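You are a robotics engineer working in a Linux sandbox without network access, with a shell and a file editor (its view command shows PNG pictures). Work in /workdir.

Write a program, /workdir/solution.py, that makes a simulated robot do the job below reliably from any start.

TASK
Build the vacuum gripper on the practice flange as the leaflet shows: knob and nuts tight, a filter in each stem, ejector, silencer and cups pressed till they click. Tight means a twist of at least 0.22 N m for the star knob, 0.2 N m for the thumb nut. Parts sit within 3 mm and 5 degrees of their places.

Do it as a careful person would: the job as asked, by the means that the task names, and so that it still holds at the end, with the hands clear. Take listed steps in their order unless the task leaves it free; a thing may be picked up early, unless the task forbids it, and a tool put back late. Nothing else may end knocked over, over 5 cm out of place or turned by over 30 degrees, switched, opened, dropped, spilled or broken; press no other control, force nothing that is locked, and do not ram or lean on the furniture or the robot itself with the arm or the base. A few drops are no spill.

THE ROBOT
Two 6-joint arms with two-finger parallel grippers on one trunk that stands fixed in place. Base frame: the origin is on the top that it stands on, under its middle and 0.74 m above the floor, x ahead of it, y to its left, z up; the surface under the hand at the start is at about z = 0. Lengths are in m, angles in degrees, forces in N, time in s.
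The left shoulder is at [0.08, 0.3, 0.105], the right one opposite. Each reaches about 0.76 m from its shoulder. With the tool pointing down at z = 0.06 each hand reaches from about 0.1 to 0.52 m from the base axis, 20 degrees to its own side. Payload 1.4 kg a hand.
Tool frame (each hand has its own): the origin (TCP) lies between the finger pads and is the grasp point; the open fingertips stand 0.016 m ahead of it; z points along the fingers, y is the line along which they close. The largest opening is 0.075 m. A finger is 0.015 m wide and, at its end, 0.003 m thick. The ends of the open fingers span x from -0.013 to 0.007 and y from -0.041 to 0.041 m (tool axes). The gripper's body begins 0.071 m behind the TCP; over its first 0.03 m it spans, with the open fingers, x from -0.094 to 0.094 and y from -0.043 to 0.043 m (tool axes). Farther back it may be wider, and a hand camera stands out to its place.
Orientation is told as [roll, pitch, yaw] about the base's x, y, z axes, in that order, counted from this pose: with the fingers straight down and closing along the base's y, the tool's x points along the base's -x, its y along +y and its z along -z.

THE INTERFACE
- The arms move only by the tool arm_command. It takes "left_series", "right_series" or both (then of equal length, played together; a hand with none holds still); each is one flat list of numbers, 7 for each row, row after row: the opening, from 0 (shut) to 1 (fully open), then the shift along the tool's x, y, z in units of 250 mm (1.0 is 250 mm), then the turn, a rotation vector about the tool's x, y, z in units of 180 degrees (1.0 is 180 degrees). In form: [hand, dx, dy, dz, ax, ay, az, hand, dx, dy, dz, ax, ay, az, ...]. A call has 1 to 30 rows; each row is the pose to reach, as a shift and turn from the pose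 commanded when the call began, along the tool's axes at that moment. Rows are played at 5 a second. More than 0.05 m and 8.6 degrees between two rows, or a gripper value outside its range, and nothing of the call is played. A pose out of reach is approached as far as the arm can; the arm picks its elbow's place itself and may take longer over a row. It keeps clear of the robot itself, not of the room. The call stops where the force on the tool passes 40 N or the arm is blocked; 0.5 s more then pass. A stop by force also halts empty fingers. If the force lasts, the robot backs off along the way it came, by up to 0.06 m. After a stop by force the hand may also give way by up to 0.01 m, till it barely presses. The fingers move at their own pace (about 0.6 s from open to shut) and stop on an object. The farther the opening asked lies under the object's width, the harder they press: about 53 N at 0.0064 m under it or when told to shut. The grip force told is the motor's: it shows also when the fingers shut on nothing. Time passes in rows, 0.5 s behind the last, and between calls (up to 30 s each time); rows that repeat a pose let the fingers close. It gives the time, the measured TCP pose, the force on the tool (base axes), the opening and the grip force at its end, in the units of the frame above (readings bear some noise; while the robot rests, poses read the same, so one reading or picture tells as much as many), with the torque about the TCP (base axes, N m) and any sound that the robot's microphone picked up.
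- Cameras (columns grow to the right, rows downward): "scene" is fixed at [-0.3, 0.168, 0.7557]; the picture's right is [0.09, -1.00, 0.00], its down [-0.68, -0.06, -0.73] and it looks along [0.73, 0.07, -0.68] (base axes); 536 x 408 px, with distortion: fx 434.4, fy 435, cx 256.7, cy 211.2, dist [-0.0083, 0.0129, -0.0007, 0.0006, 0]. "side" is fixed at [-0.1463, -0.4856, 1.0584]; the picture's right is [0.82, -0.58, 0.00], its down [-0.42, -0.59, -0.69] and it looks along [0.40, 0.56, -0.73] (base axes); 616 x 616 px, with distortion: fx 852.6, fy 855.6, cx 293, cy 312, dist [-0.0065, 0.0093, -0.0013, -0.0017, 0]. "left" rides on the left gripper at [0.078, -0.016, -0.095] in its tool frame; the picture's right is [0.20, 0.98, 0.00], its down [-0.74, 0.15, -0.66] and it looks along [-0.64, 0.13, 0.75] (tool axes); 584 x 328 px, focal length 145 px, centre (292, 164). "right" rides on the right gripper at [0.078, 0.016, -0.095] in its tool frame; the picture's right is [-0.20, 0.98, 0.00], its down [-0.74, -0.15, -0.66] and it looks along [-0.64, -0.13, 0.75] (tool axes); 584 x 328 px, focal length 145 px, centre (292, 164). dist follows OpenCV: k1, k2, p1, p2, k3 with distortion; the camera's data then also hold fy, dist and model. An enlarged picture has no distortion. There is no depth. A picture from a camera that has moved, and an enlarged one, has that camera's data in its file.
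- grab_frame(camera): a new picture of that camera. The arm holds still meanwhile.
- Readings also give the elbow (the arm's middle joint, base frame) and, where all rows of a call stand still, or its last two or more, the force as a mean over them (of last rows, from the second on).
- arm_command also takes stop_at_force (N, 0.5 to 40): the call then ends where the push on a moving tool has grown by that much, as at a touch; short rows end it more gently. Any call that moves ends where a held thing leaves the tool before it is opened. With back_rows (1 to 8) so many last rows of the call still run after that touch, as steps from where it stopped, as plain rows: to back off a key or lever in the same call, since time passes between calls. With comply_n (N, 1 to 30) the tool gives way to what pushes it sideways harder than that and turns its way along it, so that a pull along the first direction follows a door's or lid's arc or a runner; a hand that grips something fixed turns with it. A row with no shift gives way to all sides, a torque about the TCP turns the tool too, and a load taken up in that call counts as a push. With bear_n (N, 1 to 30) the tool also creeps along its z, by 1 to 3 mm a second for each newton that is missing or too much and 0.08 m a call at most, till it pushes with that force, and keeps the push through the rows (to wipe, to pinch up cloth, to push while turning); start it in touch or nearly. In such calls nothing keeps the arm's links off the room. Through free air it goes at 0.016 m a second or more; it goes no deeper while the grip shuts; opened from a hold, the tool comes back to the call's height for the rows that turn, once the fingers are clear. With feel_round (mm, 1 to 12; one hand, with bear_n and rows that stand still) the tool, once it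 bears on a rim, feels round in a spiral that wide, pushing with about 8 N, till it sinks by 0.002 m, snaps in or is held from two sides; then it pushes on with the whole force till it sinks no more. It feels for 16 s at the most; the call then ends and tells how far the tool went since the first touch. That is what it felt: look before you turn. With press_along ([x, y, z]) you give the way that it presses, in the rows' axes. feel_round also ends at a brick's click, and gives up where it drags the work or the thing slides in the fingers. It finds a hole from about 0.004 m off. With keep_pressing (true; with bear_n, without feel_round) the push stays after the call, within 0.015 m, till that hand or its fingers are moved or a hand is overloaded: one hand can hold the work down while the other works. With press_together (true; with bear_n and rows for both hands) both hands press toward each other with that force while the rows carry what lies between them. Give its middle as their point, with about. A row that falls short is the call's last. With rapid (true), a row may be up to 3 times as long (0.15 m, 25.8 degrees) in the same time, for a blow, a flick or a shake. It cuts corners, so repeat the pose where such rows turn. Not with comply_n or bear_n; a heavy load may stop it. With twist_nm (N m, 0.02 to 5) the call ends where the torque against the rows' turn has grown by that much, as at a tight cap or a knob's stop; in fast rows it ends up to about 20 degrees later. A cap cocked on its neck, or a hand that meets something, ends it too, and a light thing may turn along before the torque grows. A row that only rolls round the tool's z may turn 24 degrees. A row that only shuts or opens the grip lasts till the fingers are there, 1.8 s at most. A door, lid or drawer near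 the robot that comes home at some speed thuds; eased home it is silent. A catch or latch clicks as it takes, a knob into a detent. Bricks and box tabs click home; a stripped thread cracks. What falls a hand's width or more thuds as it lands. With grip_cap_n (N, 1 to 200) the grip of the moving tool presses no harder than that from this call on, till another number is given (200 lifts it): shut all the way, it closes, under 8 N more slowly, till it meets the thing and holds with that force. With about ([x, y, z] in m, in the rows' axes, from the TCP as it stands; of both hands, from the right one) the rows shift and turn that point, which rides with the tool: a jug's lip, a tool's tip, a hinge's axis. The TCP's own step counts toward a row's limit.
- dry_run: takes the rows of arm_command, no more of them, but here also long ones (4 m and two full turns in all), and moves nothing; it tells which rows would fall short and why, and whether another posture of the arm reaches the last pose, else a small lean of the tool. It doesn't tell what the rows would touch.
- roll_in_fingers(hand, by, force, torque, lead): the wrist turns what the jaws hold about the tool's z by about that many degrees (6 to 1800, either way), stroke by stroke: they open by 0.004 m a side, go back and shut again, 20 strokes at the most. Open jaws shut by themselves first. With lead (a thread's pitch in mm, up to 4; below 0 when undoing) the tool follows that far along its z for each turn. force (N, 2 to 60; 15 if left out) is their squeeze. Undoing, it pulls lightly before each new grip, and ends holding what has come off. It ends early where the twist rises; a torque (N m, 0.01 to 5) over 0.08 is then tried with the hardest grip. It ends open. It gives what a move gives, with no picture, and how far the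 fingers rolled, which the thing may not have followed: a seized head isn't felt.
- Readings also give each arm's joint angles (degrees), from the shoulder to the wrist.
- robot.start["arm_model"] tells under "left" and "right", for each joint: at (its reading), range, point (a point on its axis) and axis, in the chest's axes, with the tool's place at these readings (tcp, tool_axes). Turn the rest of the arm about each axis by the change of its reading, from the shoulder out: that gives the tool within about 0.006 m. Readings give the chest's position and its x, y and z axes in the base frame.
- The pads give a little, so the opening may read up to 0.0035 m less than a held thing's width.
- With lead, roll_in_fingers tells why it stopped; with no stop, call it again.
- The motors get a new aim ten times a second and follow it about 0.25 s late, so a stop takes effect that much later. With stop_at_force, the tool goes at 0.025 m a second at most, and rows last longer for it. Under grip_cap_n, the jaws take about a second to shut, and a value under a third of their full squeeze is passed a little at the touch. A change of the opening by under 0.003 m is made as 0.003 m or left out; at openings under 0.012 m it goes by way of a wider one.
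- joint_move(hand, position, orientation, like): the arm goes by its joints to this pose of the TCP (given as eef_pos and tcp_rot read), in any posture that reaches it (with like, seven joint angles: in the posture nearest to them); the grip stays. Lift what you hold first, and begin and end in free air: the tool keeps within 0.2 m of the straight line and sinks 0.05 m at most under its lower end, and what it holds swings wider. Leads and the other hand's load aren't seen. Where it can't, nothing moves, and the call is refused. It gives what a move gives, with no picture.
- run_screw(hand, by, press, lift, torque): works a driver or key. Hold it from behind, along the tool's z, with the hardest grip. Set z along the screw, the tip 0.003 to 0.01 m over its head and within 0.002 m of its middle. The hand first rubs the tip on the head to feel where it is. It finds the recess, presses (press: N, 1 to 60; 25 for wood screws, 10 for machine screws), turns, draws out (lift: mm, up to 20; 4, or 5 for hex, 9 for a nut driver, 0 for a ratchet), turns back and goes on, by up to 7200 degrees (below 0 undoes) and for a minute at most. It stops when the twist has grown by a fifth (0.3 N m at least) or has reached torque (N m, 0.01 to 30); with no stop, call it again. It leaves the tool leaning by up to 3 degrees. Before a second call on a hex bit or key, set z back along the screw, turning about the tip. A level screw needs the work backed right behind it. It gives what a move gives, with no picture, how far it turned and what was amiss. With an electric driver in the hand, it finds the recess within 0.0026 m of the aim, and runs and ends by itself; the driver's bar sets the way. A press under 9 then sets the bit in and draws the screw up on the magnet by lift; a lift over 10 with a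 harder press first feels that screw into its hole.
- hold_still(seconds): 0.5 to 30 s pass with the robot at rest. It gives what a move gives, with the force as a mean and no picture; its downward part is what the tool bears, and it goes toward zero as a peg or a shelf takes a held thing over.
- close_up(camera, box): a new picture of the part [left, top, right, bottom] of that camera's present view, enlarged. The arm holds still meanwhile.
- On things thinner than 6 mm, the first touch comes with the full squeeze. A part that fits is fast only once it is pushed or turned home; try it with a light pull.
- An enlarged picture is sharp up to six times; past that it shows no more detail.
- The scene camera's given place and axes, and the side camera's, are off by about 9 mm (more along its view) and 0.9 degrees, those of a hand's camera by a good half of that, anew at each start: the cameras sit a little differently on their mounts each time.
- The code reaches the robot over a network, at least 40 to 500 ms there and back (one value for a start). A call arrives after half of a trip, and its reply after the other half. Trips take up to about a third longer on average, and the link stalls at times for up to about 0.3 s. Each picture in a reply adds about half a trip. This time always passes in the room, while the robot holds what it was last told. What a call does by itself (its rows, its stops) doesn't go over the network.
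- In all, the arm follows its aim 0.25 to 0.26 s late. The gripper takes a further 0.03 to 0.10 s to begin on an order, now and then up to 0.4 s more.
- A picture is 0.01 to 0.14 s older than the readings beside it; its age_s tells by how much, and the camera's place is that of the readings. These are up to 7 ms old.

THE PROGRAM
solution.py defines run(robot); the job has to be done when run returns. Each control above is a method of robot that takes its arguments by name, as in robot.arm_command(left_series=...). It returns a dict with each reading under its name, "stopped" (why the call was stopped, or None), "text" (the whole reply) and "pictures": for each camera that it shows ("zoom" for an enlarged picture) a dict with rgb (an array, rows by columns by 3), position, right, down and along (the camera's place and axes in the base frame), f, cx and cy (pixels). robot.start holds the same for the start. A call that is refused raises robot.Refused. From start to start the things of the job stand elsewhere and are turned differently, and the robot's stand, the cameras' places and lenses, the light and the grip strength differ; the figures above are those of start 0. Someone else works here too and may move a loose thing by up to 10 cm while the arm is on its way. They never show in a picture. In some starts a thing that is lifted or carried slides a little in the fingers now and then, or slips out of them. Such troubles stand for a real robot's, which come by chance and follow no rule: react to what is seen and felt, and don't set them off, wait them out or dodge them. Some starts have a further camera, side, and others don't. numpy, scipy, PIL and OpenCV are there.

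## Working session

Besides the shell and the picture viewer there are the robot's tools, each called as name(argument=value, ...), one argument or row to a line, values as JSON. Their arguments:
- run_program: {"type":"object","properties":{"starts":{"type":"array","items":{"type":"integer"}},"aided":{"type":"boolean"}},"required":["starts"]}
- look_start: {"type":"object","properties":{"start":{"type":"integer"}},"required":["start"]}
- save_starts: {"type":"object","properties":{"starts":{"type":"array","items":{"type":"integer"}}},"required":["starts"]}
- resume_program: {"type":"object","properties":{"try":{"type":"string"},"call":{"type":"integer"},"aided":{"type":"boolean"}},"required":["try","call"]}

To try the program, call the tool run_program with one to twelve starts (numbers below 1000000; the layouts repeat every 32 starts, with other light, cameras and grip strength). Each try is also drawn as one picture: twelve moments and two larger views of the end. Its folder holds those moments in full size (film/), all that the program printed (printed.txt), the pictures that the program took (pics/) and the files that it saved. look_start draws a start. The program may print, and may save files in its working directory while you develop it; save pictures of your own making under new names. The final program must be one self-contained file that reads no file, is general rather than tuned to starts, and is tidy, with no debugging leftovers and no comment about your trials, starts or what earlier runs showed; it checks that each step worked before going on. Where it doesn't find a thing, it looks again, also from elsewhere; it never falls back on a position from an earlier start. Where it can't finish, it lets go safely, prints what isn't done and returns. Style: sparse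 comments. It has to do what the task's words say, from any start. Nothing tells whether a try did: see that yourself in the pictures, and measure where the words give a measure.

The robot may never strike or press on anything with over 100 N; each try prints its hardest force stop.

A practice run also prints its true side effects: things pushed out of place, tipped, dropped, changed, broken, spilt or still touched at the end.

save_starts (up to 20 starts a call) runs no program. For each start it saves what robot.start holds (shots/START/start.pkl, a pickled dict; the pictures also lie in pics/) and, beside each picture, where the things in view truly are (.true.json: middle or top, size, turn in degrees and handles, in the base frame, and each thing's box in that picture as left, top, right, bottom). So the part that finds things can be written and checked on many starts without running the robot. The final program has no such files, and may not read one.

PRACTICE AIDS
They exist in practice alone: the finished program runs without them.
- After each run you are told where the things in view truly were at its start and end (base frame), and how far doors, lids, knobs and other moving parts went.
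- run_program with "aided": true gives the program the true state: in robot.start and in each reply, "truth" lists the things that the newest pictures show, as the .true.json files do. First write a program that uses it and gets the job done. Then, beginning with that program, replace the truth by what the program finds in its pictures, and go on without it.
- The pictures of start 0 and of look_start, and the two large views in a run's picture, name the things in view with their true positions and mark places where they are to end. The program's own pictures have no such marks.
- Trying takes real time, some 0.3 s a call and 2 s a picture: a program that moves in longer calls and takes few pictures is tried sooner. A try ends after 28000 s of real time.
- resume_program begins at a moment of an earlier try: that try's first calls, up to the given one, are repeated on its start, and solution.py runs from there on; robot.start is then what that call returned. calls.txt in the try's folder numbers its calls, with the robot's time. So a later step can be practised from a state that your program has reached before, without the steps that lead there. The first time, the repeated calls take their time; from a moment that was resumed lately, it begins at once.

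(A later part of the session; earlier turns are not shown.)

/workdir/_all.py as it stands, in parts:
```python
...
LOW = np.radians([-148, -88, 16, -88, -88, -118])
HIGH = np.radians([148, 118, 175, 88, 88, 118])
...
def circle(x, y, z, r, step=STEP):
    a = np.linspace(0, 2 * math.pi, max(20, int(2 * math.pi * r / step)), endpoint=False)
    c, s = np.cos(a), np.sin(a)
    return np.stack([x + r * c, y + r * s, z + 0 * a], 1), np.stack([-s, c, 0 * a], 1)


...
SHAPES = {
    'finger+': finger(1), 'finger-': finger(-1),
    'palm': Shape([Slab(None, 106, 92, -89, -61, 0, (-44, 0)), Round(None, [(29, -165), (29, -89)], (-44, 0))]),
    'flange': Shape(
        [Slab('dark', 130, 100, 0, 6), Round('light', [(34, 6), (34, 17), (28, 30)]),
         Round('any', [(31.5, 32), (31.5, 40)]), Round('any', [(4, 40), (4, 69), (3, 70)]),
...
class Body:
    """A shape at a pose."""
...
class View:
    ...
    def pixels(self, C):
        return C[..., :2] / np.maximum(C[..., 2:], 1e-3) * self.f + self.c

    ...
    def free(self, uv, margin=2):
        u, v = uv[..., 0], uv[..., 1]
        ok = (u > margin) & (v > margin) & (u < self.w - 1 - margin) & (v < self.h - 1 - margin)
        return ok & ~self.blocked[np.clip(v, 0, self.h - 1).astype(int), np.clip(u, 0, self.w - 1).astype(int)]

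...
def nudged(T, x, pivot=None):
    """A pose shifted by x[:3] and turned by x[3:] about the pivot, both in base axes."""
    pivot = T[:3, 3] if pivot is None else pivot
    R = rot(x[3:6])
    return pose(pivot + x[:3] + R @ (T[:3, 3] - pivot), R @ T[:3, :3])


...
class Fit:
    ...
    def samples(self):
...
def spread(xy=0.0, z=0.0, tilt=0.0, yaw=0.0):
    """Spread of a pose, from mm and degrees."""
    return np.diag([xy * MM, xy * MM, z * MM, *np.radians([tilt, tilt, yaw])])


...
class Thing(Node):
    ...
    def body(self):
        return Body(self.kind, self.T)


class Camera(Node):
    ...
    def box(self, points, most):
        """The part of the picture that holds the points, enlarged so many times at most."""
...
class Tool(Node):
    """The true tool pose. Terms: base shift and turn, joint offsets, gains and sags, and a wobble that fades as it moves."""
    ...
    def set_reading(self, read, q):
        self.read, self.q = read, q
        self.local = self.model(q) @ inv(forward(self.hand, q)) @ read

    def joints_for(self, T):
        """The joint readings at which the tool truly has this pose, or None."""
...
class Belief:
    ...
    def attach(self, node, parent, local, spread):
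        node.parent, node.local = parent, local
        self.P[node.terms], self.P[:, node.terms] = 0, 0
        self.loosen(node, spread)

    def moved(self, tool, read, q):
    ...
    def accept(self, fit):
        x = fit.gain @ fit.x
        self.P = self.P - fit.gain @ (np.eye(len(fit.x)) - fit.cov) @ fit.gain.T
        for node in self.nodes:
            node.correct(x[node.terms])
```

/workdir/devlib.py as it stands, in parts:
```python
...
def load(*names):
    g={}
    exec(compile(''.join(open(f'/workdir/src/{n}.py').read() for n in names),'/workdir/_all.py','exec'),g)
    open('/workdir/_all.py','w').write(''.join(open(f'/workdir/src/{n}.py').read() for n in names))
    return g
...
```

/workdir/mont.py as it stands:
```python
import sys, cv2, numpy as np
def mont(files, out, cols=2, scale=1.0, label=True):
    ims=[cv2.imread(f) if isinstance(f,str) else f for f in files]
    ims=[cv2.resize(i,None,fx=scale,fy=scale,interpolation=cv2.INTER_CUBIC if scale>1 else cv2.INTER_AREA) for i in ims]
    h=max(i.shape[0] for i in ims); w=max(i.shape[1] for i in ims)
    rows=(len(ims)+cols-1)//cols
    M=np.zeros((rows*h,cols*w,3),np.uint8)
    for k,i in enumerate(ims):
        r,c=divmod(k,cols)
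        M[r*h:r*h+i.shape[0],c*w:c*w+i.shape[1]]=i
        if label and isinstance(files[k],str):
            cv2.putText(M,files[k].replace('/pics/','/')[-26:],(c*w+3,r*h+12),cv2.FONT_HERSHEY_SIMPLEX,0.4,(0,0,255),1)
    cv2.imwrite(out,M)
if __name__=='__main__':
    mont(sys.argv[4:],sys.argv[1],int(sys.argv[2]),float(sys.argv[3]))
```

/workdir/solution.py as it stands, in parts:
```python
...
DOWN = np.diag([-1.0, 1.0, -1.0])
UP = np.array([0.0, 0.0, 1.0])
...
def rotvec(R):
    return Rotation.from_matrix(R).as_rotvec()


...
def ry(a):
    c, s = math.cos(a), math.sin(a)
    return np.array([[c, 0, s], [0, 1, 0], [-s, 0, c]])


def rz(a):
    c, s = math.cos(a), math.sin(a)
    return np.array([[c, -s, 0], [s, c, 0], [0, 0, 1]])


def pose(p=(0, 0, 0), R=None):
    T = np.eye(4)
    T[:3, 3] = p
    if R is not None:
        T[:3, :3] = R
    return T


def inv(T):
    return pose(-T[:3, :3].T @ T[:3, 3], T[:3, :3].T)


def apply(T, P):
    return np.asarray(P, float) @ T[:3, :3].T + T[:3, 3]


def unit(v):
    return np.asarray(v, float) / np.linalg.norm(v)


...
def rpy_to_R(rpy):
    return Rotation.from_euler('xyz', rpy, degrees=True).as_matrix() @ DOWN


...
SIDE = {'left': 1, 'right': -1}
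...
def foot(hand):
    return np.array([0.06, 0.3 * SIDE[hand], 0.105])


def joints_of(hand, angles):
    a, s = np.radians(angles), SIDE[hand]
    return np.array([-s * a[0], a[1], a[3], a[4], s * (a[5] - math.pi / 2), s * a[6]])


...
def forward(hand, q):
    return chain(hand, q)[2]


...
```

```bash
cd /workdir; df -h . | tail -1; cat > src/arm.py <<'E'


# ---------------------------------------------------------------- the arms and the cameras

OPENING = 0.075


class Trouble(Exception):
    pass


def tool_axes(heading, tilt):
    """Fingers closing level, leaning by tilt from straight down toward the heading."""
    return rz(heading) @ ry(-tilt) @ DOWN


def raised(T, height):
    return pose(T[:3, 3] + height * UP, T[:3, :3])


def between(A, B, share):
    return nudged(A, share * gap(A, B))


def gap(A, B):
    return np.r_[B[:3, 3] - A[:3, 3], rotvec(B[:3, :3] @ A[:3, :3].T)]


class Arm:
    def __init__(self, cell, hand):
        self.cell, self.hand, self.grip, self.held = cell, hand, 1.0, None
        belief, start = cell.belief, cell.robot.start
        self.tool = belief.add(Tool(hand), np.diag(Tool.prior))
        self.tool.set_reading(*self.reading(start))
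        self.camera = belief.add(Camera(hand, start['pictures'][hand], self.tool), spread(3.5, 3.5, 0.5, 0.5))
        self.fingers = [belief.add(Thing(kind, np.eye(4), self.tool), spread(0.1)) for kind in ('finger+', 'finger-')]
        self.take(start)

    def reading(self, reply):
        h = self.hand
        return pose(reply[h + '_eef_pos'], rpy_to_R(reply[h + '_tcp_rot'])), joints_of(h, reply[h + '_joint angles'])

    def take(self, reply):
        h = self.hand
        self.cell.belief.moved(self.tool, *self.reading(reply))
        self.width = reply[h + '_gripper_width']
        self.force, self.torque = np.array(reply[h + '_wrist_force']), np.array(reply[h + '_wrist_torque'])
        for finger, sign in zip(self.fingers, (1, -1)):
            finger.local[1, 3] = sign * self.width / 2

    @property
    def T(self):
        return self.tool.T

    def bodies(self):
        return [f.body() for f in self.fingers] + [Body('palm', self.T)]

    def play(self, aims, grips=None, **options):
        """Rows that carry the tool's reading through the aims."""
        back, series = inv(self.tool.read), []
        for aim, grip in zip(aims, grips or [self.grip] * len(aims)):
            D = back @ aim
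            series += [grip, *(D[:3, 3] / 0.25), *(rotvec(D[:3, :3]) / math.pi)]
            self.grip = grip
        return self.cell.call('arm_command', **{self.hand + '_series': [round(float(v), 6) for v in series]}, **options)

    def aim(self, T):
        """The reading at which the tool truly has this pose."""
        q = self.tool.joints_for(T)
        if q is None:
            raise Trouble('a pose lies out of reach')
        return forward(self.hand, q)

    def line(self, T, step=0.025, rest=0, **options):
        start, aim = self.tool.read, self.aim(T)
        d = gap(start, aim)
        n = min(30 - rest, max(1, math.ceil(max(np.linalg.norm(d[:3]) / step, np.linalg.norm(d[3:]) / 0.13))))
        return self.play([between(start, aim, k / n) for k in range(1, n + 1)] + [aim] * rest, **options)

    def go(self, T, within=0.002, tries=4, step=0.025):
        for _ in range(tries):
            d = gap(self.T, T)
            if np.linalg.norm(d[:3]) + 0.05 * np.linalg.norm(d[3:]) < within:
                return True
            if self.line(T, step)['stopped']:
                return False
        return False

    def sweep(self, path):
        """Moves through joint vectors, straight in the joints between them."""
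        aims, q = [], self.tool.q
        for goal in path:
            probes = [forward(self.hand, q + (goal - q) * s) for s in np.linspace(0, 1, 9)]
            steps = np.array([gap(a, b) for a, b in zip(probes, probes[1:])])
            n = math.ceil(8 * max(np.linalg.norm(steps[:, :3], axis=1).max() / 0.04, np.linalg.norm(steps[:, 3:], axis=1).max() / 0.13))
            aims += [forward(self.hand, q + (goal - q) * k / n) for k in range(1, n + 1)]
            q = goal
        for k in range(0, len(aims), 28):
            part = aims[k:k + 28]
            if self.play(([between(self.tool.read, part[0], 0.5)] if k else []) + part)['stopped']:
                return False
        return True

    def set_width(self, width, **options):
        return self.play([self.tool.read], [min(1.0, width / OPENING)], **options)


class Cell:
    """The robot, and what it believes about itself and the things around it."""

    def __init__(self, robot):
        self.robot, self.belief, self.things = robot, Belief(), []
        pictures = robot.start['pictures']
        self.arms = [Arm(self, hand) for hand in SIDE]
        self.fixed = [self.belief.add(Camera(name, pictures[name]), spread(6, 6, 0.6, 0.6)) for name in ('side', 'scene') if name in pictures]

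    def call(self, name, **arguments):
        reply = getattr(self.robot, name)(**arguments)
        if 'left_eef_pos' in reply:
            for arm in self.arms:
                arm.take(reply)
        return reply

    def add(self, kind, local, parent, doubt):
        self.things.append(self.belief.add(Thing(kind, local, parent), doubt))
        return self.things[-1]

    def view(self, camera, picture):
        view = View(picture, camera.lens.white)
        view.camera, view.T = camera, camera.T
        return view

    def snap(self, camera, points=None, most=6):
        if points is None:
            return self.view(camera, self.call('grab_frame', camera=camera.name)['pictures'][camera.name])
        return self.view(camera, self.call('close_up', camera=camera.name, box=camera.box(points, most))['pictures']['zoom'])

    def fit(self, view, things):
        others = [t.body() for t in self.things if t not in things]
        for arm in self.arms:
            others += [f.body() for f in arm.fingers if f not in things] + [Body('palm', arm.T)]
        return self.belief.fit(view, things, others)

    def in_view(self, view):
        C = apply(inv(view.T), [t.p for t in self.things])
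        return [t for t, c in zip(self.things, C) if c[2] > 0.03 and view.free(view.pixels(c), -40)]
E
cat > src/dbg.py <<'E'


import pickle, sys, types, os, time, traceback
np.set_printoptions(precision=2, suppress=True, linewidth=200)
LOG, NOTES = [], open('notes.txt', 'w')


def note(*a):
    print(f'[{SPY.n}]', *a, file=NOTES, flush=True)


class Spy:
    def __init__(self, robot):
        self.robot, self.n, self.start, self.Refused, self.truth = robot, 0, robot.start, robot.Refused, {}
        self.text = open('texts.txt', 'w')

    def __getattr__(self, name):
        def call(**a):
            r = getattr(self.robot, name)(**a)
            self.n += 1
            slim = {k: v for k, v in r.items() if k != 'pictures'}
            slim['pictures'] = {c: dict(p, rgb=cv2.imencode('.png', p['rgb'])[1]) for c, p in (r.get('pictures') or {}).items()}
            LOG.append((self.n, name, a, slim))
            if r.get('truth'): self.truth = r['truth']
            lines = [l for l in r['text'].split('\n') if not l.startswith(('left_', 'right_', 'chest', 'clock', 'truth'))]
            print(self.n, r.get('clock'), name, {k: v for k, v in a.items() if 'series' not in k}, r['stopped'], ' | '.join(lines)[:600], file=self.text, flush=True)
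            return r
        return call


def fake_module():
    m = sys.modules.setdefault(Cell.__module__, types.ModuleType(Cell.__module__))
    for k, v in list(globals().items()):
        if isinstance(v, type) and v.__module__ == Cell.__module__ and not hasattr(m, k): setattr(m, k, v)


class Dump(pickle.Pickler):
    def persistent_id(self, o):
        if isinstance(o, Spy): return ('spy', '')
        if isinstance(o, Shape): return ('shape', [k for k, v in SHAPES.items() if v is o][0])
        if isinstance(o, type) and globals().get(o.__name__) is o and o.__module__ == Cell.__module__: return ('class', o.__name__)


class Load(pickle.Unpickler):
    def persistent_load(self, p):
        return SPY if p[0] == 'spy' else SHAPES[p[1]] if p[0] == 'shape' else globals()[p[1]]


def checkpoint(state, name):
    for c in state['cell'].belief.nodes:
        if isinstance(c, Camera): c.lens.rgb = c.lens.image = c.lens.blocked = None; c.lens.slopes = {}
    with open(f'ck_{SPY.n}.pkl', 'wb') as f: Dump(f).dump(state)
    note('checkpoint', name)


def restore(run, n):
    SPY.n = n
    return Load(open(f'/workdir/runs/{run}/ck_{n}.pkl', 'rb')).load()


def draw(fit, name=''):
    os.makedirs('fits', exist_ok=True)
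    im = cv2.resize(fit.view.rgb[:, :, ::-1].copy(), None, fx=1.5, fy=1.5, interpolation=cv2.INTER_CUBIC)
    uv = fit.samples()[0]
    for u, f in zip(uv, getattr(fit, 'found', np.zeros(len(uv), bool))):
        cv2.circle(im, tuple(int(x) for x in np.round(((u + 0.5) * 1.5 - 0.5) * 16)), 10, (0, 255, 255) if f else (255, 0, 255), -1, cv2.LINE_AA, 4)
    cv2.putText(im, f'{SPY.n} {name}', (4, 16), 0, 0.55, (0, 0, 255), 1)
    k = 0
    while os.path.exists(f'fits/{SPY.n:04d}_{k}.jpg'): k += 1
    cv2.imwrite(f'fits/{SPY.n:04d}_{k}.jpg', im)


def show(T):
    return f'{np.round(T[:3, 3] * 1e3, 1)} {np.round(np.degrees(Rotation.from_matrix(T[:3, :3]).as_euler("xyz")), 1)}'


def run(robot):
    global SPY
    SPY = Spy(robot)
    t0 = time.time()
    try:
        main(SPY)
    except Exception:
        print(traceback.format_exc()[-1500:])
    finally:
        pickle.dump(LOG, open('log.pkl', 'wb'))
        print('calls', SPY.n, 'real', round(time.time() - t0))
E
cat > src/x0.py <<'E'


def lv(x, y, z, yaw=0):
    return pose([x, y, z], rz(math.radians(yaw)))


def world0(cell):
    W = {'cell': cell}
    def add(n, k, T, parent=None, s=spread(3, 0, 0, 2)):
        W[n] = cell.add(k, T, parent, s); return W[n]
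    add('frame', 'frame', lv(0.612, 0.511, 0, -167)); add('flange', 'flange', lv(0.451, 0.260, 0, -135))
    add('rest', 'rest', lv(0.7785, 0.4105, 0, -47)); add('k1', 'keeper', lv(0.754, 0.437, 0.012, -47)); add('k2', 'keeper', lv(0.803, 0.384, 0.012, -47))
    add('knob', 'knob', lv(0.214, 0.264, 0)); add('nut', 'nut', lv(0.1735, 0.217, 0))
    for i, c in enumerate([(0.334, 0.231), (0.301, 0.128), (0.226, 0.064), (0.169, -0.046)]): add(f'cup{i}', 'cup', lv(*c, 0))
    tr = add('tray', 'tray', lv(0.3885, 0.038, 0, -120)); s = spread(0.4)
    for i in range(4):
        add(f'stem{i}', 'stem', lv(-0.096 + 0.048 * i, 0.025, 0.014), tr, s); add(f'filter{i}', 'filter', lv(-0.096 + 0.048 * i, -0.025, 0.004), tr, s)
    add('sil', 'silencer', lv(0.096, -0.025, 0.014), tr, s); add('ej', 'ejector', lv(0.096, 0.025, 0.014), tr, s)
    return W


def around(p, r):
    return p + r * np.vstack([np.eye(3), -np.eye(3)])


def look(cell, cam, p=None, r=0.05, things=None, name=''):
    v = cell.snap(cam, None if p is None else around(p, r))
    th = things or [t for t in cell.in_view(v) if t.kind != 'rest' and (cam.parent is None or np.linalg.norm(t.p - cam.p) < 0.4)]
    if not th: return
    f = cell.fit(v, th)
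    sup = (f.support * f.count).sum() / max(1, f.count.sum())
    draw(f, name)
    if sup > 0.45: cell.belief.accept(f)
    note('look', name, cam.name, [(t.kind, round(float(s), 2), int(c)) for t, s, c in zip(th, f.support, f.count)][:5], 'x2 %.1f' % (f.x @ f.x))
    return v


def at(arm, p, tilt, psi=0):
    a = math.atan2(p[1] - foot(arm.hand)[1], p[0] - foot(arm.hand)[0])
    return pose(p, tool_axes(a + math.radians(psi), math.radians(tilt)))


def travel(arm, T):
    arm.sweep([arm.tool.joints_for(T)]); arm.go(T)


def hold(heading, tilt, floor, along=0.0):
    """tool pose in the part's frame"""
    R = tool_axes(heading, tilt)
    p = -0.012 * R[:, 2] + along * np.array([math.cos(heading), math.sin(heading), 0])
    p[2] = floor + 0.016 * math.cos(tilt) + 0.007 * math.sin(tilt)
    return pose(p, R)


def grab(arm, part, **o):
    cell = arm.cell
    r = arm.set_width(0, **o)
    L = inv(arm.T) @ part.T
    z = unit(L[:3, 2] * [1, 0, 1])
    if part.kind in ('frame', 'keeper'):
        k = 1 if part.kind == 'frame' else 0
        a = np.array([0, np.sign(L[1, k]), 0.0])
        R = np.array([np.cross(a, z), a, z] if k else [a, np.cross(z, a), z]).T
    else:
        R = np.array([np.cross([0, 1, 0], z), [0, 1, 0], z]).T
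    L = pose(L[:3, 3] * [1, 0, 1], R)
    S = np.zeros((6, 7)); S[:, :6] = np.diag([0.0012, 0.0003, 0.0012, *np.radians([0.5, 0.1, 0.5])])
    w = np.array([0, math.radians(1.5), 0]); S[:, 6] = np.r_[np.cross(w, L[:3, 3] - [0, 0, 0.008]), w]
    cell.belief.attach(part, arm.tool, L, S)
    arm.held = part
    note('grabbed', part.kind, 'width', arm.width, 'force', r[arm.hand + '_gripper_force'], show(L))


def truth(name):
    th = SPY.truth['things'] if isinstance(SPY.truth, dict) and 'things' in SPY.truth else SPY.truth
    return [(t['centre'], t['yaw'], t['tilt'], t['foot_top_z']) for t in th if t['name'] == name]
E
cat > src/e1.py <<'E'


def main(robot):
    cell = Cell(robot); W = world0(cell); L = cell.arms[0]; cam = L.camera
    travel(L, at(L, (0.3, 0.45, 0.12), 0))
    for w in (0.075, 0.05):
        L.set_width(w); look(cell, cam, np.array(apply(L.T, [-0.01, 0, 0])), 0.055, L.fingers, 'fingers')
    L.set_width(0.075)
    for c in cell.fixed: look(cell, c)
    travel(L, at(L, (0.36, 0.3, 0.15), 20)); look(cell, cam); look(cell, cam, W['flange'].p, 0.1)
    fr = W['frame']
    G = hold(math.pi, math.radians(32), 0.003)
    travel(L, raised(fr.T @ G, 0.09)); look(cell, cam); look(cell, cam, fr.p, 0.1)
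    L.go(raised(fr.T @ G, 0.03), 0.001); look(cell, cam, fr.p, 0.08)
    L.go(fr.T @ G, 0.001, step=0.01); look(cell, cam, fr.p, 0.08)
    note('gap', gap(L.T, fr.T @ G) * 1e3, L.force)
    grab(L, fr); look(cell, cam, fr.p, 0.08)
    note(show(fr.local), show(fr.T), truth('gripper frame'), L.force)
    L.go(raised(L.T, 0.09), step=0.015); look(cell, cam, fr.p, 0.08)
    note(show(fr.local), show(fr.T), truth('gripper frame'), L.force)
    seat = lambda h: W['flange'].T @ pose([0, 0, 0.040 + h]) @ inv(fr.local)
    travel(L, seat(0.05))
    for h in (0.04, 0.035, 0.035):
        look(cell, cam, fr.p, 0.09); look(cell, cam)
        note(show(inv(W['flange'].T) @ fr.T), truth('gripper frame'))
        L.go(seat(h), 0.0006, 5)
    for c in cell.fixed: look(cell, c, fr.p, 0.12, [fr, W['flange']]); note(show(inv(W['flange'].T) @ fr.T), truth('gripper frame'))
    checkpoint(W, 'frame above')
    for h in np.arange(0.032, -0.004, -0.003):
        r = L.line(seat(h))
        note('h %.0f' % (h * 1e3), show(inv(W['flange'].T) @ fr.T), L.force, L.torque, r['stopped'])
        if r['stopped'] or (inv(W['flange'].T) @ fr.T)[2, 3] - 0.04 - h > 0.006: break
    look(cell, cam, fr.p, 0.09); note(show(inv(W['flange'].T) @ fr.T), truth('gripper frame'))
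    for c in cell.fixed: look(cell, c, fr.p, 0.12, [fr, W['flange']])
    checkpoint(W, 'frame down')
E
cat > b.sh <<'E'
#!/bin/bash
cd /workdir/src; cat $(for n in kin shapes vision world arm dbg x0 "$@"; do echo $n.py; done) > ../solution.py; python3 -m py_compile ../solution.py
E
chmod +x b.sh; ./b.sh e1
```

```text
/dev/vda        252G  1.7G   80G   3% /
```

run_program(
  starts=[0],
  aided=true,
)

```text
start 0: the program ran to its end; ended at 10 s after 13 calls; force stops 0; side effects: none; picture: runs/008_start0/film.png
truly, at the start (base frame, m): gripper frame middle [0.612, 0.511, 0.02], turned -167.0 degrees; cup stem middle [0.458, 0.109, 0.029], turned -120.0 degrees; filter middle [0.414, 0.134, 0.016], turned -120.0 degrees; cup stem middle [0.434, 0.067, 0.029], turned -120.0 degrees; filter middle [0.39, 0.092, 0.016], turned -120.0 degrees; cup stem middle [0.41, 0.026, 0.029], turned -120.0 degrees; filter middle [0.367, 0.05, 0.016], turned -120.0 degrees; cup stem middle [0.386, -0.016, 0.029], turned -120.0 degrees; filter middle [0.343, 0.009, 0.016], turned -120.0 degrees; keeper plate middle [0.754, 0.437, 0.016], turned -47.0 degrees; keeper plate middle [0.803, 0.384, 0.016], turned -47.0 degrees; star knob middle [0.214, 0.264, 0.008], turned -124.0 degrees; suction cup middle [0.334, 0.231, 0.018], turned -146.0 degrees; suction cup middle [0.301, 0.128, 0.018], turned -155.0 degrees; suction cup middle [0.226, 0.064, 0.018], turned -155.0 degrees; suction cup middle [0.169, -0.046, 0.018], turned -143.0 degrees
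truly, at the end (base frame, m): gripper frame middle [0.612, 0.511, 0.02], turned -167.0 degrees; cup stem middle [0.458, 0.109, 0.029], turned -120.0 degrees; filter middle [0.414, 0.134, 0.016], turned -120.0 degrees; cup stem middle [0.434, 0.067, 0.029], turned -120.0 degrees; filter middle [0.39, 0.092, 0.016], turned -120.0 degrees; cup stem middle [0.41, 0.026, 0.029], turned -120.0 degrees; filter middle [0.367, 0.05, 0.016], turned -120.0 degrees; cup stem middle [0.386, -0.016, 0.029], turned -120.0 degrees; filter middle [0.343, 0.009, 0.016], turned -120.0 degrees; keeper plate middle [0.754, 0.437, 0.016], turned -47.0 degrees; keeper plate middle [0.803, 0.384, 0.016], turned -47.0 degrees; star knob middle [0.214, 0.264, 0.008], turned -124.0 degrees; suction cup middle [0.334, 0.231, 0.018], turned -146.0 degrees; suction cup middle [0.301, 0.128, 0.018], turned -155.0 degrees; suction cup middle [0.226, 0.064, 0.018], turned -155.0 degrees; suction cup middle [0.169, -0.046, 0.018], turned -143.0 degrees
Traceback (most recent call last):
  File "solution.py", line 936, in run
    main(SPY)
    ~~~~^^^^^
  File "solution.py", line 1030, in main
    travel(L, raised(fr.T @ G, 0.09)); look(cell, cam); look(cell, cam, fr.p, 0.1)
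    ~~~~~~^^^^^^^^^^^^^^^^^^^^^^^^^^^
  File "solution.py", line 985, in travel
    arm.sweep([arm.tool.joints_for(T)]); arm.go(T)
    ~~~~~~~~~^^^^^^^^^^^^^^^^^^^^^^^^^^
  File "solution.py", line 801, in sweep
    probes = [forward(self.hand, q + (goal - q) * s) for s in np.linspace(0, 1, 9)]
                                      ~~~~~^~~
TypeError: unsupported operand type(s) for -: 'NoneType' and 'float'

calls 13 real 8
```

```bash
cd /workdir; cat >> src/x0.py <<'E'


def room(arm, T):
    q = arm.tool.joints_for(T)
    return -90 if q is None else math.degrees(min((q - LOW).min(), (HIGH - q).min(), q[2] - math.radians(25)))


def above(arm, T, h):
    T = raised(T, h)
    d = unit((foot(arm.hand) - T[:3, 3]) * [1, 1, 0])
    for k in range(30):
        U = pose(T[:3, 3] + 0.005 * k * d, T[:3, :3])
        if room(arm, U) > 3: return U
    raise Trouble('no room')
E
sed -i 's/raised(fr.T @ G, 0.09)/above(L, fr.T @ G, 0.08)/; s/raised(fr.T @ G, 0.03)/above(L, fr.T @ G, 0.03)/; s/raised(L.T, 0.09)/above(L, L.T, 0.09)/; s/radians(32)/radians(35)/' src/e1.py; ./b.sh e1
```

```text
(no output)
```

run_program(
  starts=[0],
  aided=true,
)

```text
start 0: the program ran to its end; ended at 58 s after 70 calls; force stops 0; side effects: vg frame is still touched; picture: runs/009_start0/film.png
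truly, at the start (base frame, m): gripper frame middle [0.612, 0.511, 0.02], turned -167.0 degrees; cup stem middle [0.458, 0.109, 0.029], turned -120.0 degrees; filter middle [0.414, 0.134, 0.016], turned -120.0 degrees; cup stem middle [0.434, 0.067, 0.029], turned -120.0 degrees; filter middle [0.39, 0.092, 0.016], turned -120.0 degrees; cup stem middle [0.41, 0.026, 0.029], turned -120.0 degrees; filter middle [0.367, 0.05, 0.016], turned -120.0 degrees; cup stem middle [0.386, -0.016, 0.029], turned -120.0 degrees; filter middle [0.343, 0.009, 0.016], turned -120.0 degrees; keeper plate middle [0.754, 0.437, 0.016], turned -47.0 degrees; keeper plate middle [0.803, 0.384, 0.016], turned -47.0 degrees; star knob middle [0.214, 0.264, 0.008], turned -124.0 degrees; suction cup middle [0.334, 0.231, 0.018], turned -146.0 degrees; suction cup middle [0.301, 0.128, 0.018], turned -155.0 degrees; suction cup middle [0.226, 0.064, 0.018], turned -155.0 degrees; suction cup middle [0.169, -0.046, 0.018], turned -143.0 degrees
truly, at the end (base frame, m): gripper frame middle [0.453, 0.261, 0.092], turned -135.0 degrees; cup stem middle [0.458, 0.109, 0.029], turned -120.0 degrees; filter middle [0.414, 0.134, 0.016], turned -120.0 degrees; cup stem middle [0.434, 0.067, 0.029], turned -120.0 degrees; filter middle [0.39, 0.092, 0.016], turned -120.0 degrees; cup stem middle [0.41, 0.026, 0.029], turned -120.0 degrees; filter middle [0.367, 0.05, 0.016], turned -120.0 degrees; cup stem middle [0.386, -0.016, 0.029], turned -120.0 degrees; filter middle [0.343, 0.009, 0.016], turned -120.0 degrees; keeper plate middle [0.754, 0.437, 0.016], turned -47.0 degrees; keeper plate middle [0.803, 0.384, 0.016], turned -47.0 degrees; star knob middle [0.214, 0.264, 0.008], turned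 -124.0 degrees; suction cup middle [0.334, 0.231, 0.018], turned -146.0 degrees; suction cup middle [0.301, 0.128, 0.018], turned -155.0 degrees; suction cup middle [0.226, 0.064, 0.018], turned -155.0 degrees; suction cup middle [0.169, -0.046, 0.018], turned -143.0 degrees
calls 70 real 47
```

```bash
cd /workdir; d=$(ls -d runs/* | tail -1); cut -c1-220 $d/notes.txt; grep -v 'None *$' $d/texts.txt | cut -c1-250 | tail -20
```

```text
[4] look fingers left [('finger+', 0.71, 150), ('finger-', 0.85, 174)] x2 3.9
[6] look fingers left [('finger+', 0.79, 159), ('finger-', 0.89, 187)] x2 3.5
[8] look  side [('frame', 0.96, 500), ('flange', 0.96, 500), ('keeper', 0.69, 251), ('keeper', 0.75, 251), ('knob', 0.83, 115)] x2 4.6
[9] look  scene [('frame', 0.16, 229), ('flange', 0.84, 189), ('keeper', 0.76, 239), ('keeper', 0.66, 151), ('knob', 0.9, 69)] x2 4.6
[12] look  left [('flange', 0.9, 471), ('cup', 0.99, 123), ('tray', 0.96, 81), ('stem', 0.42, 182), ('filter', 1.0, 39)] x2 2.2
[13] look  left [('flange', 0.9, 468), ('stem', 0.77, 75), ('filter', 1.0, 39)] x2 3.6
[19] look  left [('frame', 0.93, 489), ('keeper', 0.74, 242), ('keeper', 0.64, 249)] x2 14.7
[20] look  left [('frame', 0.94, 500), ('keeper', 0.85, 246), ('keeper', 0.71, 198)] x2 2.2
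[25] look  left [('frame', 0.87, 466), ('keeper', 0.69, 161), ('keeper', 0.65, 216)] x2 31.3
[30] look  left [('frame', 0.82, 465), ('keeper', 0.79, 101), ('keeper', 0.88, 74)] x2 6.4
[30] gap [-2.34 -0.73 -6.8   1.14  5.33  1.82] [-3.6 -1.   0.7]
[31] grabbed frame width 0.0479 force 54.0 [12.5  0.  23.9] [180.   35.6   0. ]
[32] look  left [('frame', 0.84, 427), ('keeper', 0.6, 122), ('keeper', 0.89, 95)] x2 23.7
[32] [11.2  0.1 23. ] [179.9  35.2  -0. ] [611.7 510.8   0.7] [  -0.1    0.3 -166.8] [([0.612, 0.511, 0.02], -167.0, 0, [0.0, 0.04])] [ 0.6  1.1 -0.2]
[35] look  left [('frame', 0.83, 460), ('keeper', 0.66, 171), ('keeper', 0.76, 249)] x2 12.0
[35] [11.2  0.1 23.1] [179.9  35.2  -0. ] [590.9 501.8  41.7] [   0.9   -7.5 -167.1] [([0.59, 0.502, 0.061], -167.0, 7, [0.027, 0.095])] [ 0.4  0.7 -3.1]
[41] look  left [('frame', 0.82, 476), ('flange', 0.46, 26)] x2 1.5
[42] look  left [('frame', 0.84, 500), ('flange', 0.38, 24)] x2 0.4
[42] [ 2.6 -0.6 86.2] [-0.5 -0.2  0.2] [([0.451, 0.262, 0.106], -135.0, 3, [0.082, 0.129])]
[48] look  left [('frame', 0.84, 479), ('flange', 0.24, 21)] x2 0.3
[49] look  left [('frame', 0.84, 500), ('flange', 0.14, 21)] x2 0.2
[49] [-0.5  0.1 81.4] [0.1 0.1 0. ] [([0.453, 0.263, 0.101], -135.0, 2, [0.079, 0.123])]
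[55] look  left [('frame', 0.82, 476), ('flange', 0.41, 32)] x2 0.5
[56] look  left [('frame', 0.82, 500), ('flange', 0.33, 30)] x2 0.3
[56] [ 1.1 -0.7 74.3] [-0.3 -0.2 -0.1] [([0.452, 0.263, 0.094], -135.0, 2, [0.071, 0.118])]
[62] look  side [('frame', 0.84, 474), ('flange', 0.77, 205)] x2 41.5
[62] [-0.3 -2.2 77.8] [-1.3 -0.2 -0.2] [([0.452, 0.263, 0.096], -135.0, 2, [0.073, 0.119])]
[63] look  scene [('frame', 0.54, 500), ('flange', 0.4, 215)] x2 11.3
[63] [-2.3 -2.5 75.9] [-1.4 -0.2 -0.2] [([0.452, 0.263, 0.096], -135.0, 2, [0.073, 0.119])]
[63] checkpoint frame above
[64] h 32 [-0.9  0.2 72.1] [-0.5  0.2 -0.1] [ 0.8 -0.1 -2.5] [0.02 0.02 0.02] None
[65] h 29 [-1.1  0.6 72.2] [0.4 0.5 0.1] [ 2.  -0.9  0.1] [ 0.01  0.06 -0.04] None
[66] h 26 [-2.1  0.2 71.4] [ 0.3  0.5 -0.1] [-0.8 -1.   1.7] [ 0.    0.02 -0.04] None
[67] h 23 [-1.3  1.  70.9] [0.6 0.7 0. ] [-2.3 -0.3  5.7] [-0.02  0.13  0.01] None
[68] look  left [('frame', 0.83, 477), ('flange', 0.85, 27)] x2 1.5
[68] [-1.4  0.4 70.8] [0.5 0.7 0.1] [([0.453, 0.261, 0.092], -135.0, 1, [0.071, 0.114])]
[69] look  side [('frame', 0.87, 474), ('flange', 0.79, 263)] x2 4.9
[70] look  scene [('frame', 0.55, 500), ('flange', 0.42, 212)] x2 2.1
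[70] checkpoint frame down
51 44.6 arm_command {} None left joints allow a turn about the tool's z of: [180.0, -60.0] | stops so far: 1
52 45.5 arm_command {} None left joints allow a turn about the tool's z of: [180.0, -60.0] | stops so far: 1
53 46.3 arm_command {} None left joints allow a turn about the tool's z of: [180.0, -60.0] | stops so far: 1
54 47.1 arm_command {} None left joints allow a turn about the tool's z of: [180.0, -60.0] | stops so far: 1
55 None close_up {'camera': 'left', 'box': [126, 44, 480, 242]} None 1.65 times; it has an f, cx and cy of its own
56 None grab_frame {'camera': 'left'} None taken
57 48.8 arm_command {} None left joints allow a turn about the tool's z of: [180.0, -60.0] | stops so far: 1
58 49.8 arm_command {} None left joints allow a turn about the tool's z of: [180.0, -60.0] | stops so far: 1
59 50.8 arm_command {} None left joints allow a turn about the tool's z of: [180.0, -60.0] | stops so far: 1
60 51.7 arm_command {} None left joints allow a turn about the tool's z of: [180.0, -60.0] | stops so far: 1
61 52.5 arm_command {} None left joints allow a turn about the tool's z of: [180.0, -60.0] | stops so far: 1
62 None close_up {'camera': 'side', 'box': [268, 240, 387, 359]} None 5.17 times; it has an f, cx and cy of its own
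63 None close_up {'camera': 'scene', 'box': [187, 167, 290, 246]} None 5.17 times; it has an f, cx and cy of its own
64 54.1 arm_command {} None left joints allow a turn about the tool's z of: [180.0, -60.0] | stops so far: 1
65 54.9 arm_command {} None left joints allow a turn about the tool's z of: [180.0, -60.0] | stops so far: 1
66 55.8 arm_command {} None left joints allow a turn about the tool's z of: [180.0, -60.0] | stops so far: 1
67 56.6 arm_command {} None left joints allow a turn about the tool's z of: [180.0, -60.0] | stops so far: 1
68 None close_up {'camera': 'left', 'box': [127, 44, 480, 242]} None 1.65 times; it has an f, cx and cy of its own
69 None close_up {'camera': 'side', 'box': [268, 242, 387, 361]} None 5.17 times; it has an f, cx and cy of its own
70 None close_up {'camera': 'scene', 'box': [188, 169, 291, 247]} None 5.20 times; it has an f, cx and cy of its own
```

```bash
cd /workdir; cat > calls.py <<'E'
from devlib import *
import sys
L=pickle.load(open(f'runs/{sys.argv[1]}/log.pkl','rb')); a,b=int(sys.argv[2]),int(sys.argv[3])
np.set_printoptions(precision=1,suppress=True)
for n,name,arg,r in L:
    if not a<=n<=b or 'clock' not in r: continue
    h='right' if 'right_series' in arg or arg.get('hand')=='right' else 'left'
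    s=np.array(arg.get(h+'_series',[0]*7)).reshape(-1,7)
    print(n,name[:4],len(s),'d',s[-1,1:4]*250,s[-1,4:]*180,'->',np.array(r[h+'_eef_pos'])*1e3,r[h+'_tcp_rot'],'F',r[h+'_wrist_force'],'w',r[h+'_gripper_width'],'q',np.delete(r[h+'_joint angles'],2),r['stopped'] or '')
E
python3 calls.py 009_start0 14 70 | cut -c1-230; sed -n 14,36p runs/009_start0/texts.txt | cut -c1-400; rm -f v/*; cd runs/009_start0/fits; python3 ../../../mont.py ../../../v/a.png 2 0.8 0025_0.jpg 0030_0.jpg 0056_0.jpg 0055_0.jpg 0062_0.jpg 0063_0.jpg
```

```text
14 arm_ 9 d [-224.7  208.3  110.5] [ -7.  -18.2 -11. ] -> [614.6 504.7 129.6] [1.2, -40.4, 12.0] F [-2.9, -0.5, -1.0] w 0.0749 q [-21.1  52.1  34.6  53.1  85.3  -6.9] 
15 arm_ 1 d [8.2 4.8 1.6] [ 0.2  1.9 -0.3] -> [606.  507.3 120.6] [0.5, -37.5, 12.6] F [-1.3, 0.4, -0.1] w 0.0749 q [-21.7  54.   31.8  57.   85.   -7.2] 
16 arm_ 1 d [-3.6  0.5 -0.5] [-0.1 -1.   0.1] -> [606.2 508.1 114.6] [0.5, -36.9, 12.6] F [3.2, 0.6, 1.4] w 0.0749 q [-21.7  54.9  31.2  57.4  85.   -7.3] 
17 arm_ 1 d [-6.9 -0.2 -5.5] [-0.1 -1.6  0.1] -> [606.8 508.6 119.3] [0.6, -37.7, 12.6] F [0.9, 1.3, 0.2] w 0.0749 q [-21.8  54.   32.1  56.5  85.   -7.3] 
18 arm_ 1 d [-3.5 -0.6 -2.1] [ 0.  -0.8  0.1] -> [609.6 509.  130.1] [0.9, -39.8, 12.0] F [3.3, 1.7, 0.8] w 0.0749 q [-21.8  52.   34.5  54.   84.6  -7.5] 
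21 arm_ 3 d [35.8 12.9 47.7] [-0.8  0.7 -0.4] -> [608.6 525.6  58.1] [0.9, -38.1, 12.6] F [3.6, 1.1, 1.1] w 0.0749 q [-23.3  52.2  49.8  40.3  84.3  -8.4] 
22 arm_ 1 d [ -7.9  -2.9 -10. ] [-0.4 -0.9  0.1] -> [608.3 522.9  81.9] [1.6, -39.9, 12.4] F [-4.8, -1.0, -0.6] w 0.0749 q [-23.   49.5  50.2  40.7  84.9  -8.1] 
23 arm_ 1 d [ 6.4 -0.8  9.1] [ 0.2  0.9 -0. ] -> [610.7 523.6  79.8] [1.8, -40.0, 12.3] F [-3.0, -1.9, -0.7] w 0.0749 q [-22.9  50.1  49.6  40.5  85.   -8.1] 
24 arm_ 1 d [ 6.9 -0.9  5.8] [ 0.4  1.  -0.1] -> [607.2 522.7  65.1] [1.5, -38.6, 12.5] F [-3.6, -1.9, -1.1] w 0.0749 q [-22.9  50.5  51.6  39.6  85.   -8.1] 
26 arm_ 4 d [21.5 -3.7 21.2] [ 0.3 -0.3  0.1] -> [604.8 519.   32. ] [1.4, -38.1, 12.4] F [0.4, -0.4, 3.0] w 0.0749 q [-22.7  50.3  59.3  32.6  85.   -8.1] 
27 arm_ 1 d [-2.1  0.2 -2.7] [ 0.1 -0.7  0. ] -> [604.4 518.6  34.2] [1.3, -38.8, 12.6] F [0.8, -0.2, 0.1] w 0.0749 q [-22.7  49.4  60.7  31.3  85.   -7.9] 
28 arm_ 1 d [-1.2  0.5 -0.7] [ 0.1 -0.   0.2] -> [604.6 518.   35. ] [1.1, -39.1, 12.4] F [-0.1, -0.6, -0.2] w 0.0749 q [-22.8  49.1  61.1  31.   84.6  -8.1] 
29 arm_ 1 d [-0.7  1.2 -0.1] [-0.2  0.3  0. ] -> [606.4 519.   41.8] [1.3, -39.3, 12.2] F [-3.6, -1.0, 0.7] w 0.0749 q [-22.7  49.2  59.5  32.3  84.6  -8.2] 
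31 arm_ 1 d [0. 0. 0.] [0. 0. 0.] -> [607.1 518.9  41.7] [1.3, -39.6, 12.2] F [0.6, 1.1, -0.2] w 0.0479 q [-22.7  49.1  59.7  31.9  84.6  -8.1] 
33 arm_ 7 d [-62.3   1.8 -70.5] [-0.1 -0.7  0.1] -> [607.1 518.6 125.9] [1.0, -38.1, 12.4] F [-2.2, -0.9, -3.2] w 0.0479 q [-22.7  58.   23.   61.3  84.7  -8.1] 
34 arm_ 1 d [-9.8  1.3 -6. ] [-0.3 -2.1  0.2] -> [595.8 514.   87.1] [-0.2, -32.5, 13.1] F [0.4, 0.7, -3.1] w 0.0479 q [-22.7  57.8  30.2  59.9  84.7  -8.1] stopped in row 1 (left hand): the arm was blocked; the commanded pose is 
36 arm_ 9 d [ 146.6 -220.7 -140. ] [-16.   -5.  -27.8] -> [449.2 258.6 123.4] [-2.0, -38.9, 45.3] F [1.1, -0.3, -2.4] w 0.0479 q [ 14.5   9.8  97.8  48.4 121.6  52.3] 
37 arm_ 1 d [ 0.1 -4.5 -3.3] [ 0.4  2.2 -1.3] -> [457.9 252.5 134.3] [-6.3, -38.4, 48.7] F [0.1, -0.5, -3.0] w 0.0479 q [ 14.3  10.   95.4  48.8 120.   53.8] 
38 arm_ 1 d [8.  6.8 3.5] [-1.8  1.9  1.4] -> [456.7 252.1 131.8] [-4.9, -36.8, 47.7] F [1.4, -0.1, -1.5] w 0.0479 q [ 14.1  11.2  93.8  50.9 119.   53.8] 
39 arm_ 1 d [5.6 5.9 2.5] [-1.   0.2  0.7] -> [445.3 254.1 114.9] [-1.8, -35.6, 45.8] F [0.5, -0.7, -3.1] w 0.0479 q [ 14.3  11.2  97.   50.5 119.3  53.8] 
40 arm_ 1 d [-9.5 -4.2 -6.8] [ 1.  -1.1 -0.7] -> [449.  253.7 123. ] [-2.7, -36.6, 46.8] F [-1.1, 0.3, -3.6] w 0.0479 q [ 14.4  11.1  95.6  51.  119.9  54.3] 
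43 arm_ 1 d [1.8 0.4 6.5] [ 0.5 -0.2 -0.1] -> [451.3 254.  120. ] [-3.4, -37.1, 46.8] F [2.6, -1.3, -1.1] w 0.0479 q [ 14.3  10.9  96.8  49.  119.9  53.7] 
44 arm_ 1 d [1.5 1.7 2.9] [-0.2  0.3 -0.1] -> [449.9 256.  115.4] [-3.1, -37.0, 46.8] F [0.0, -0.7, -1.6] w 0.0479 q [ 14.1  10.7  98.   48.2 119.9  53.5] 
45 arm_ 1 d [-0.8 -0.9 -0.9] [ 0.1  0.2 -0.1] -> [450.1 256.4 116.5] [-3.2, -36.8, 46.9] F [-0.5, 0.2, -2.0] w 0.0479 q [ 13.9  10.8  97.7  48.5 119.7  53.6] 
46 arm_ 1 d [ 0.2 -1.  -0.3] [ 0.  0. -0.] -> [451.4 255.5 118.9] [-3.6, -37.0, 47.1] F [1.1, -0.7, -2.5] w 0.0479 q [ 14.   10.7  97.2  48.7 119.7  53.7] 
47 arm_ 1 d [1.8 0.6 1.4] [-0.2  0.2  0.1] -> [451.1 255.7 118.4] [-3.5, -36.9, 47.1] F [1.4, 0.3, -2.4] w 0.0479 q [ 14.   10.7  97.3  48.7 119.7  53.7] 
50 arm_ 1 d [4.4 0.6 4.9] [-0.1  0.1  0.1] -> [450.4 256.7 113.6] [-3.1, -36.7, 47.0] F [1.0, -0.2, -1.7] w 0.0479 q [ 13.8  11.   97.9  48.1 119.6  53.6] 
51 arm_ 1 d [ 1.8 -0.9  1. ] [ 0.2 -0.1  0. ] -> [450.3 255.7 111.8] [-3.1, -36.6, 47.0] F [0.7, 0.9, -2.9] w 0.0479 q [ 14.   11.2  98.2  47.9 119.6  53.9] 
52 arm_ 1 d [ 0.1 -0.3  0. ] [ 0.2 -0.2  0.1] -> [450.7 255.1 109.5] [-3.4, -36.8, 46.9] F [-0.7, 0.1, -1.9] w 0.0479 q [ 14.1  11.   99.   46.8 119.7  53.7] 
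53 arm_ 1 d [-1.4  0.3 -1.8] [-0.2  0.  -0. ] -> [450.8 255.9 109.7] [-3.4, -36.8, 47.0] F [-0.3, 0.3, -2.7] w 0.0479 q [ 13.9  11.   99.   46.8 119.6  53.6] 
54 arm_ 1 d [-0.8 -0.2 -2. ] [-0.1  0.   0. ] -> [449.5 255.3 111.2] [-2.9, -36.6, 46.7] F [-1.5, 1.0, -2.8] w 0.0479 q [ 14.1  11.1  98.4  47.8 119.7  53.7] 
57 arm_ 1 d [-1.3 -0.6 -0.1] [ 0.2 -0.3 -0.2] -> [450.  254.6 113.4] [-3.2, -36.7, 46.8] F [1.7, -0.8, -2.8] w 0.0479 q [ 14.2  11.   98.   48.1 119.7  53.8] 
58 arm_ 1 d [-0.   0.3  1.8] [-0.  -0.1 -0.1] -> [451.7 256.3 112.7] [-3.6, -36.9, 47.4] F [2.2, -1.3, -1.3] w 0.0479 q [ 13.9  11.   98.4  47.4 119.7  53.8] 
59 arm_ 1 d [ 1.5  0.3 -0.2] [-0.1  0.1  0.3] -> [450.2 256.3 110. ] [-3.4, -36.8, 47.1] F [2.0, -1.4, -1.6] w 0.0479 q [ 13.9  10.8  99.1  46.9 119.7  53.6] 
60 arm_ 1 d [-0.9 -0.9 -1.7] [-0.  -0.   0.1] -> [449.4 254.8 110.2] [-3.1, -36.7, 46.8] F [-2.0, 0.8, -4.4] w 0.0479 q [ 14.2  10.9  98.8  47.4 119.7  53.8] 
61 arm_ 1 d [-2.1 -0.4 -0.6] [ 0.1 -0.1 -0.1] -> [450.2 255.  113.6] [-3.3, -36.8, 47.0] F [0.3, -0.1, -2.7] w 0.0479 q [ 14.1  10.9  98.1  48.  119.7  53.8] 
64 arm_ 1 d [ 4.4 -1.4  1.5] [ 1.  -0.1 -0.9] -> [450.4 252.4 109.8] [-4.3, -37.1, 47.7] F [0.8, -0.1, -2.5] w 0.0479 q [ 14.5  10.5  99.6  46.2 119.8  54.4] 
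65 arm_ 1 d [2.6 0.8 1.9] [ 0.4  0.2 -0.4] -> [450.2 252.7 109.9] [-5.4, -37.3, 48.5] F [2.0, -0.9, 0.1] w 0.0479 q [ 14.3   9.8 100.7  45.1 119.6  54.4] 
66 arm_ 1 d [4.6 1.  4.4] [-0.3  0.5  0.3] -> [450.6 253.7 109.1] [-5.3, -37.3, 48.3] F [-0.8, -1.0, 1.7] w 0.0479 q [ 14.2   9.8 100.8  44.9 119.5  54.2] 
67 arm_ 1 d [6.8 0.9 5.6] [-0.3  0.5  0.1] -> [450.3 252.6 108.6] [-5.6, -37.5, 48.6] F [-2.3, -0.3, 5.7] w 0.0479 q [ 14.4   9.6 101.3  44.4 119.7  54.4] 
14 13.2 arm_command {} None left joints allow a turn about the tool's z of: [110.0, -120.0]
15 14.0 arm_command {} None left joints allow a turn about the tool's z of: [110.0, -130.0]
16 14.8 arm_command {} None left joints allow a turn about the tool's z of: [110.0, -130.0]
17 15.7 arm_command {} None left joints allow a turn about the tool's z of: [110.0, -130.0]
18 16.6 arm_command {} None left joints allow a turn about the tool's z of: [110.0, -130.0]
19 None grab_frame {'camera': 'left'} None taken
20 None close_up {'camera': 'left', 'box': [180, 0, 455, 154]} None 2.12 times; it has an f, cx and cy of its own
21 18.4 arm_command {} None left joints allow a turn about the tool's z of: [110.0, -130.0]
22 19.4 arm_command {} None left joints allow a turn about the tool's z of: [110.0, -130.0]
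23 20.2 arm_command {} None left joints allow a turn about the tool's z of: [110.0, -130.0]
24 21.0 arm_command {} None left joints allow a turn about the tool's z of: [110.0, -130.0]
25 None close_up {'camera': 'left', 'box': [136, 38, 427, 202]} None 2.00 times; it has an f, cx and cy of its own
26 22.8 arm_command {} None left joints allow a turn about the tool's z of: [110.0, -130.0]
27 23.6 arm_command {} None left joints allow a turn about the tool's z of: [110.0, -130.0]
28 24.5 arm_command {} None left joints allow a turn about the tool's z of: [110.0, -130.0]
29 25.5 arm_command {} None left joints allow a turn about the tool's z of: [110.0, -130.0]
30 None close_up {'camera': 'left', 'box': [136, 62, 429, 226]} None 1.99 times; it has an f, cx and cy of its own
31 27.4 arm_command {} None left joints allow a turn about the tool's z of: [110.0, -130.0]
32 None close_up {'camera': 'left', 'box': [132, 57, 433, 226]} None 1.94 times; it has an f, cx and cy of its own
33 29.8 arm_command {} None left joints allow a turn about the tool's z of: [110.0, -130.0]
34 31.2 arm_command {} stopped in row 1 (left hand): the arm was blocked; the commanded pose is now the measured one left joints allow a turn about the tool's z of: [110.0, -130.0] | stops so far: 1 | stopped in row 1 (left hand): the arm was blocked; the commanded pose is now the measured one
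35 None close_up {'camera': 'left', 'box': [118, 44, 447, 229]} None 1.77 times; it has an f, cx and cy of its own
36 33.9 arm_command {} None left joints allow a turn about the tool's z of: [180.0, -60.0] | stops so far: 1
```

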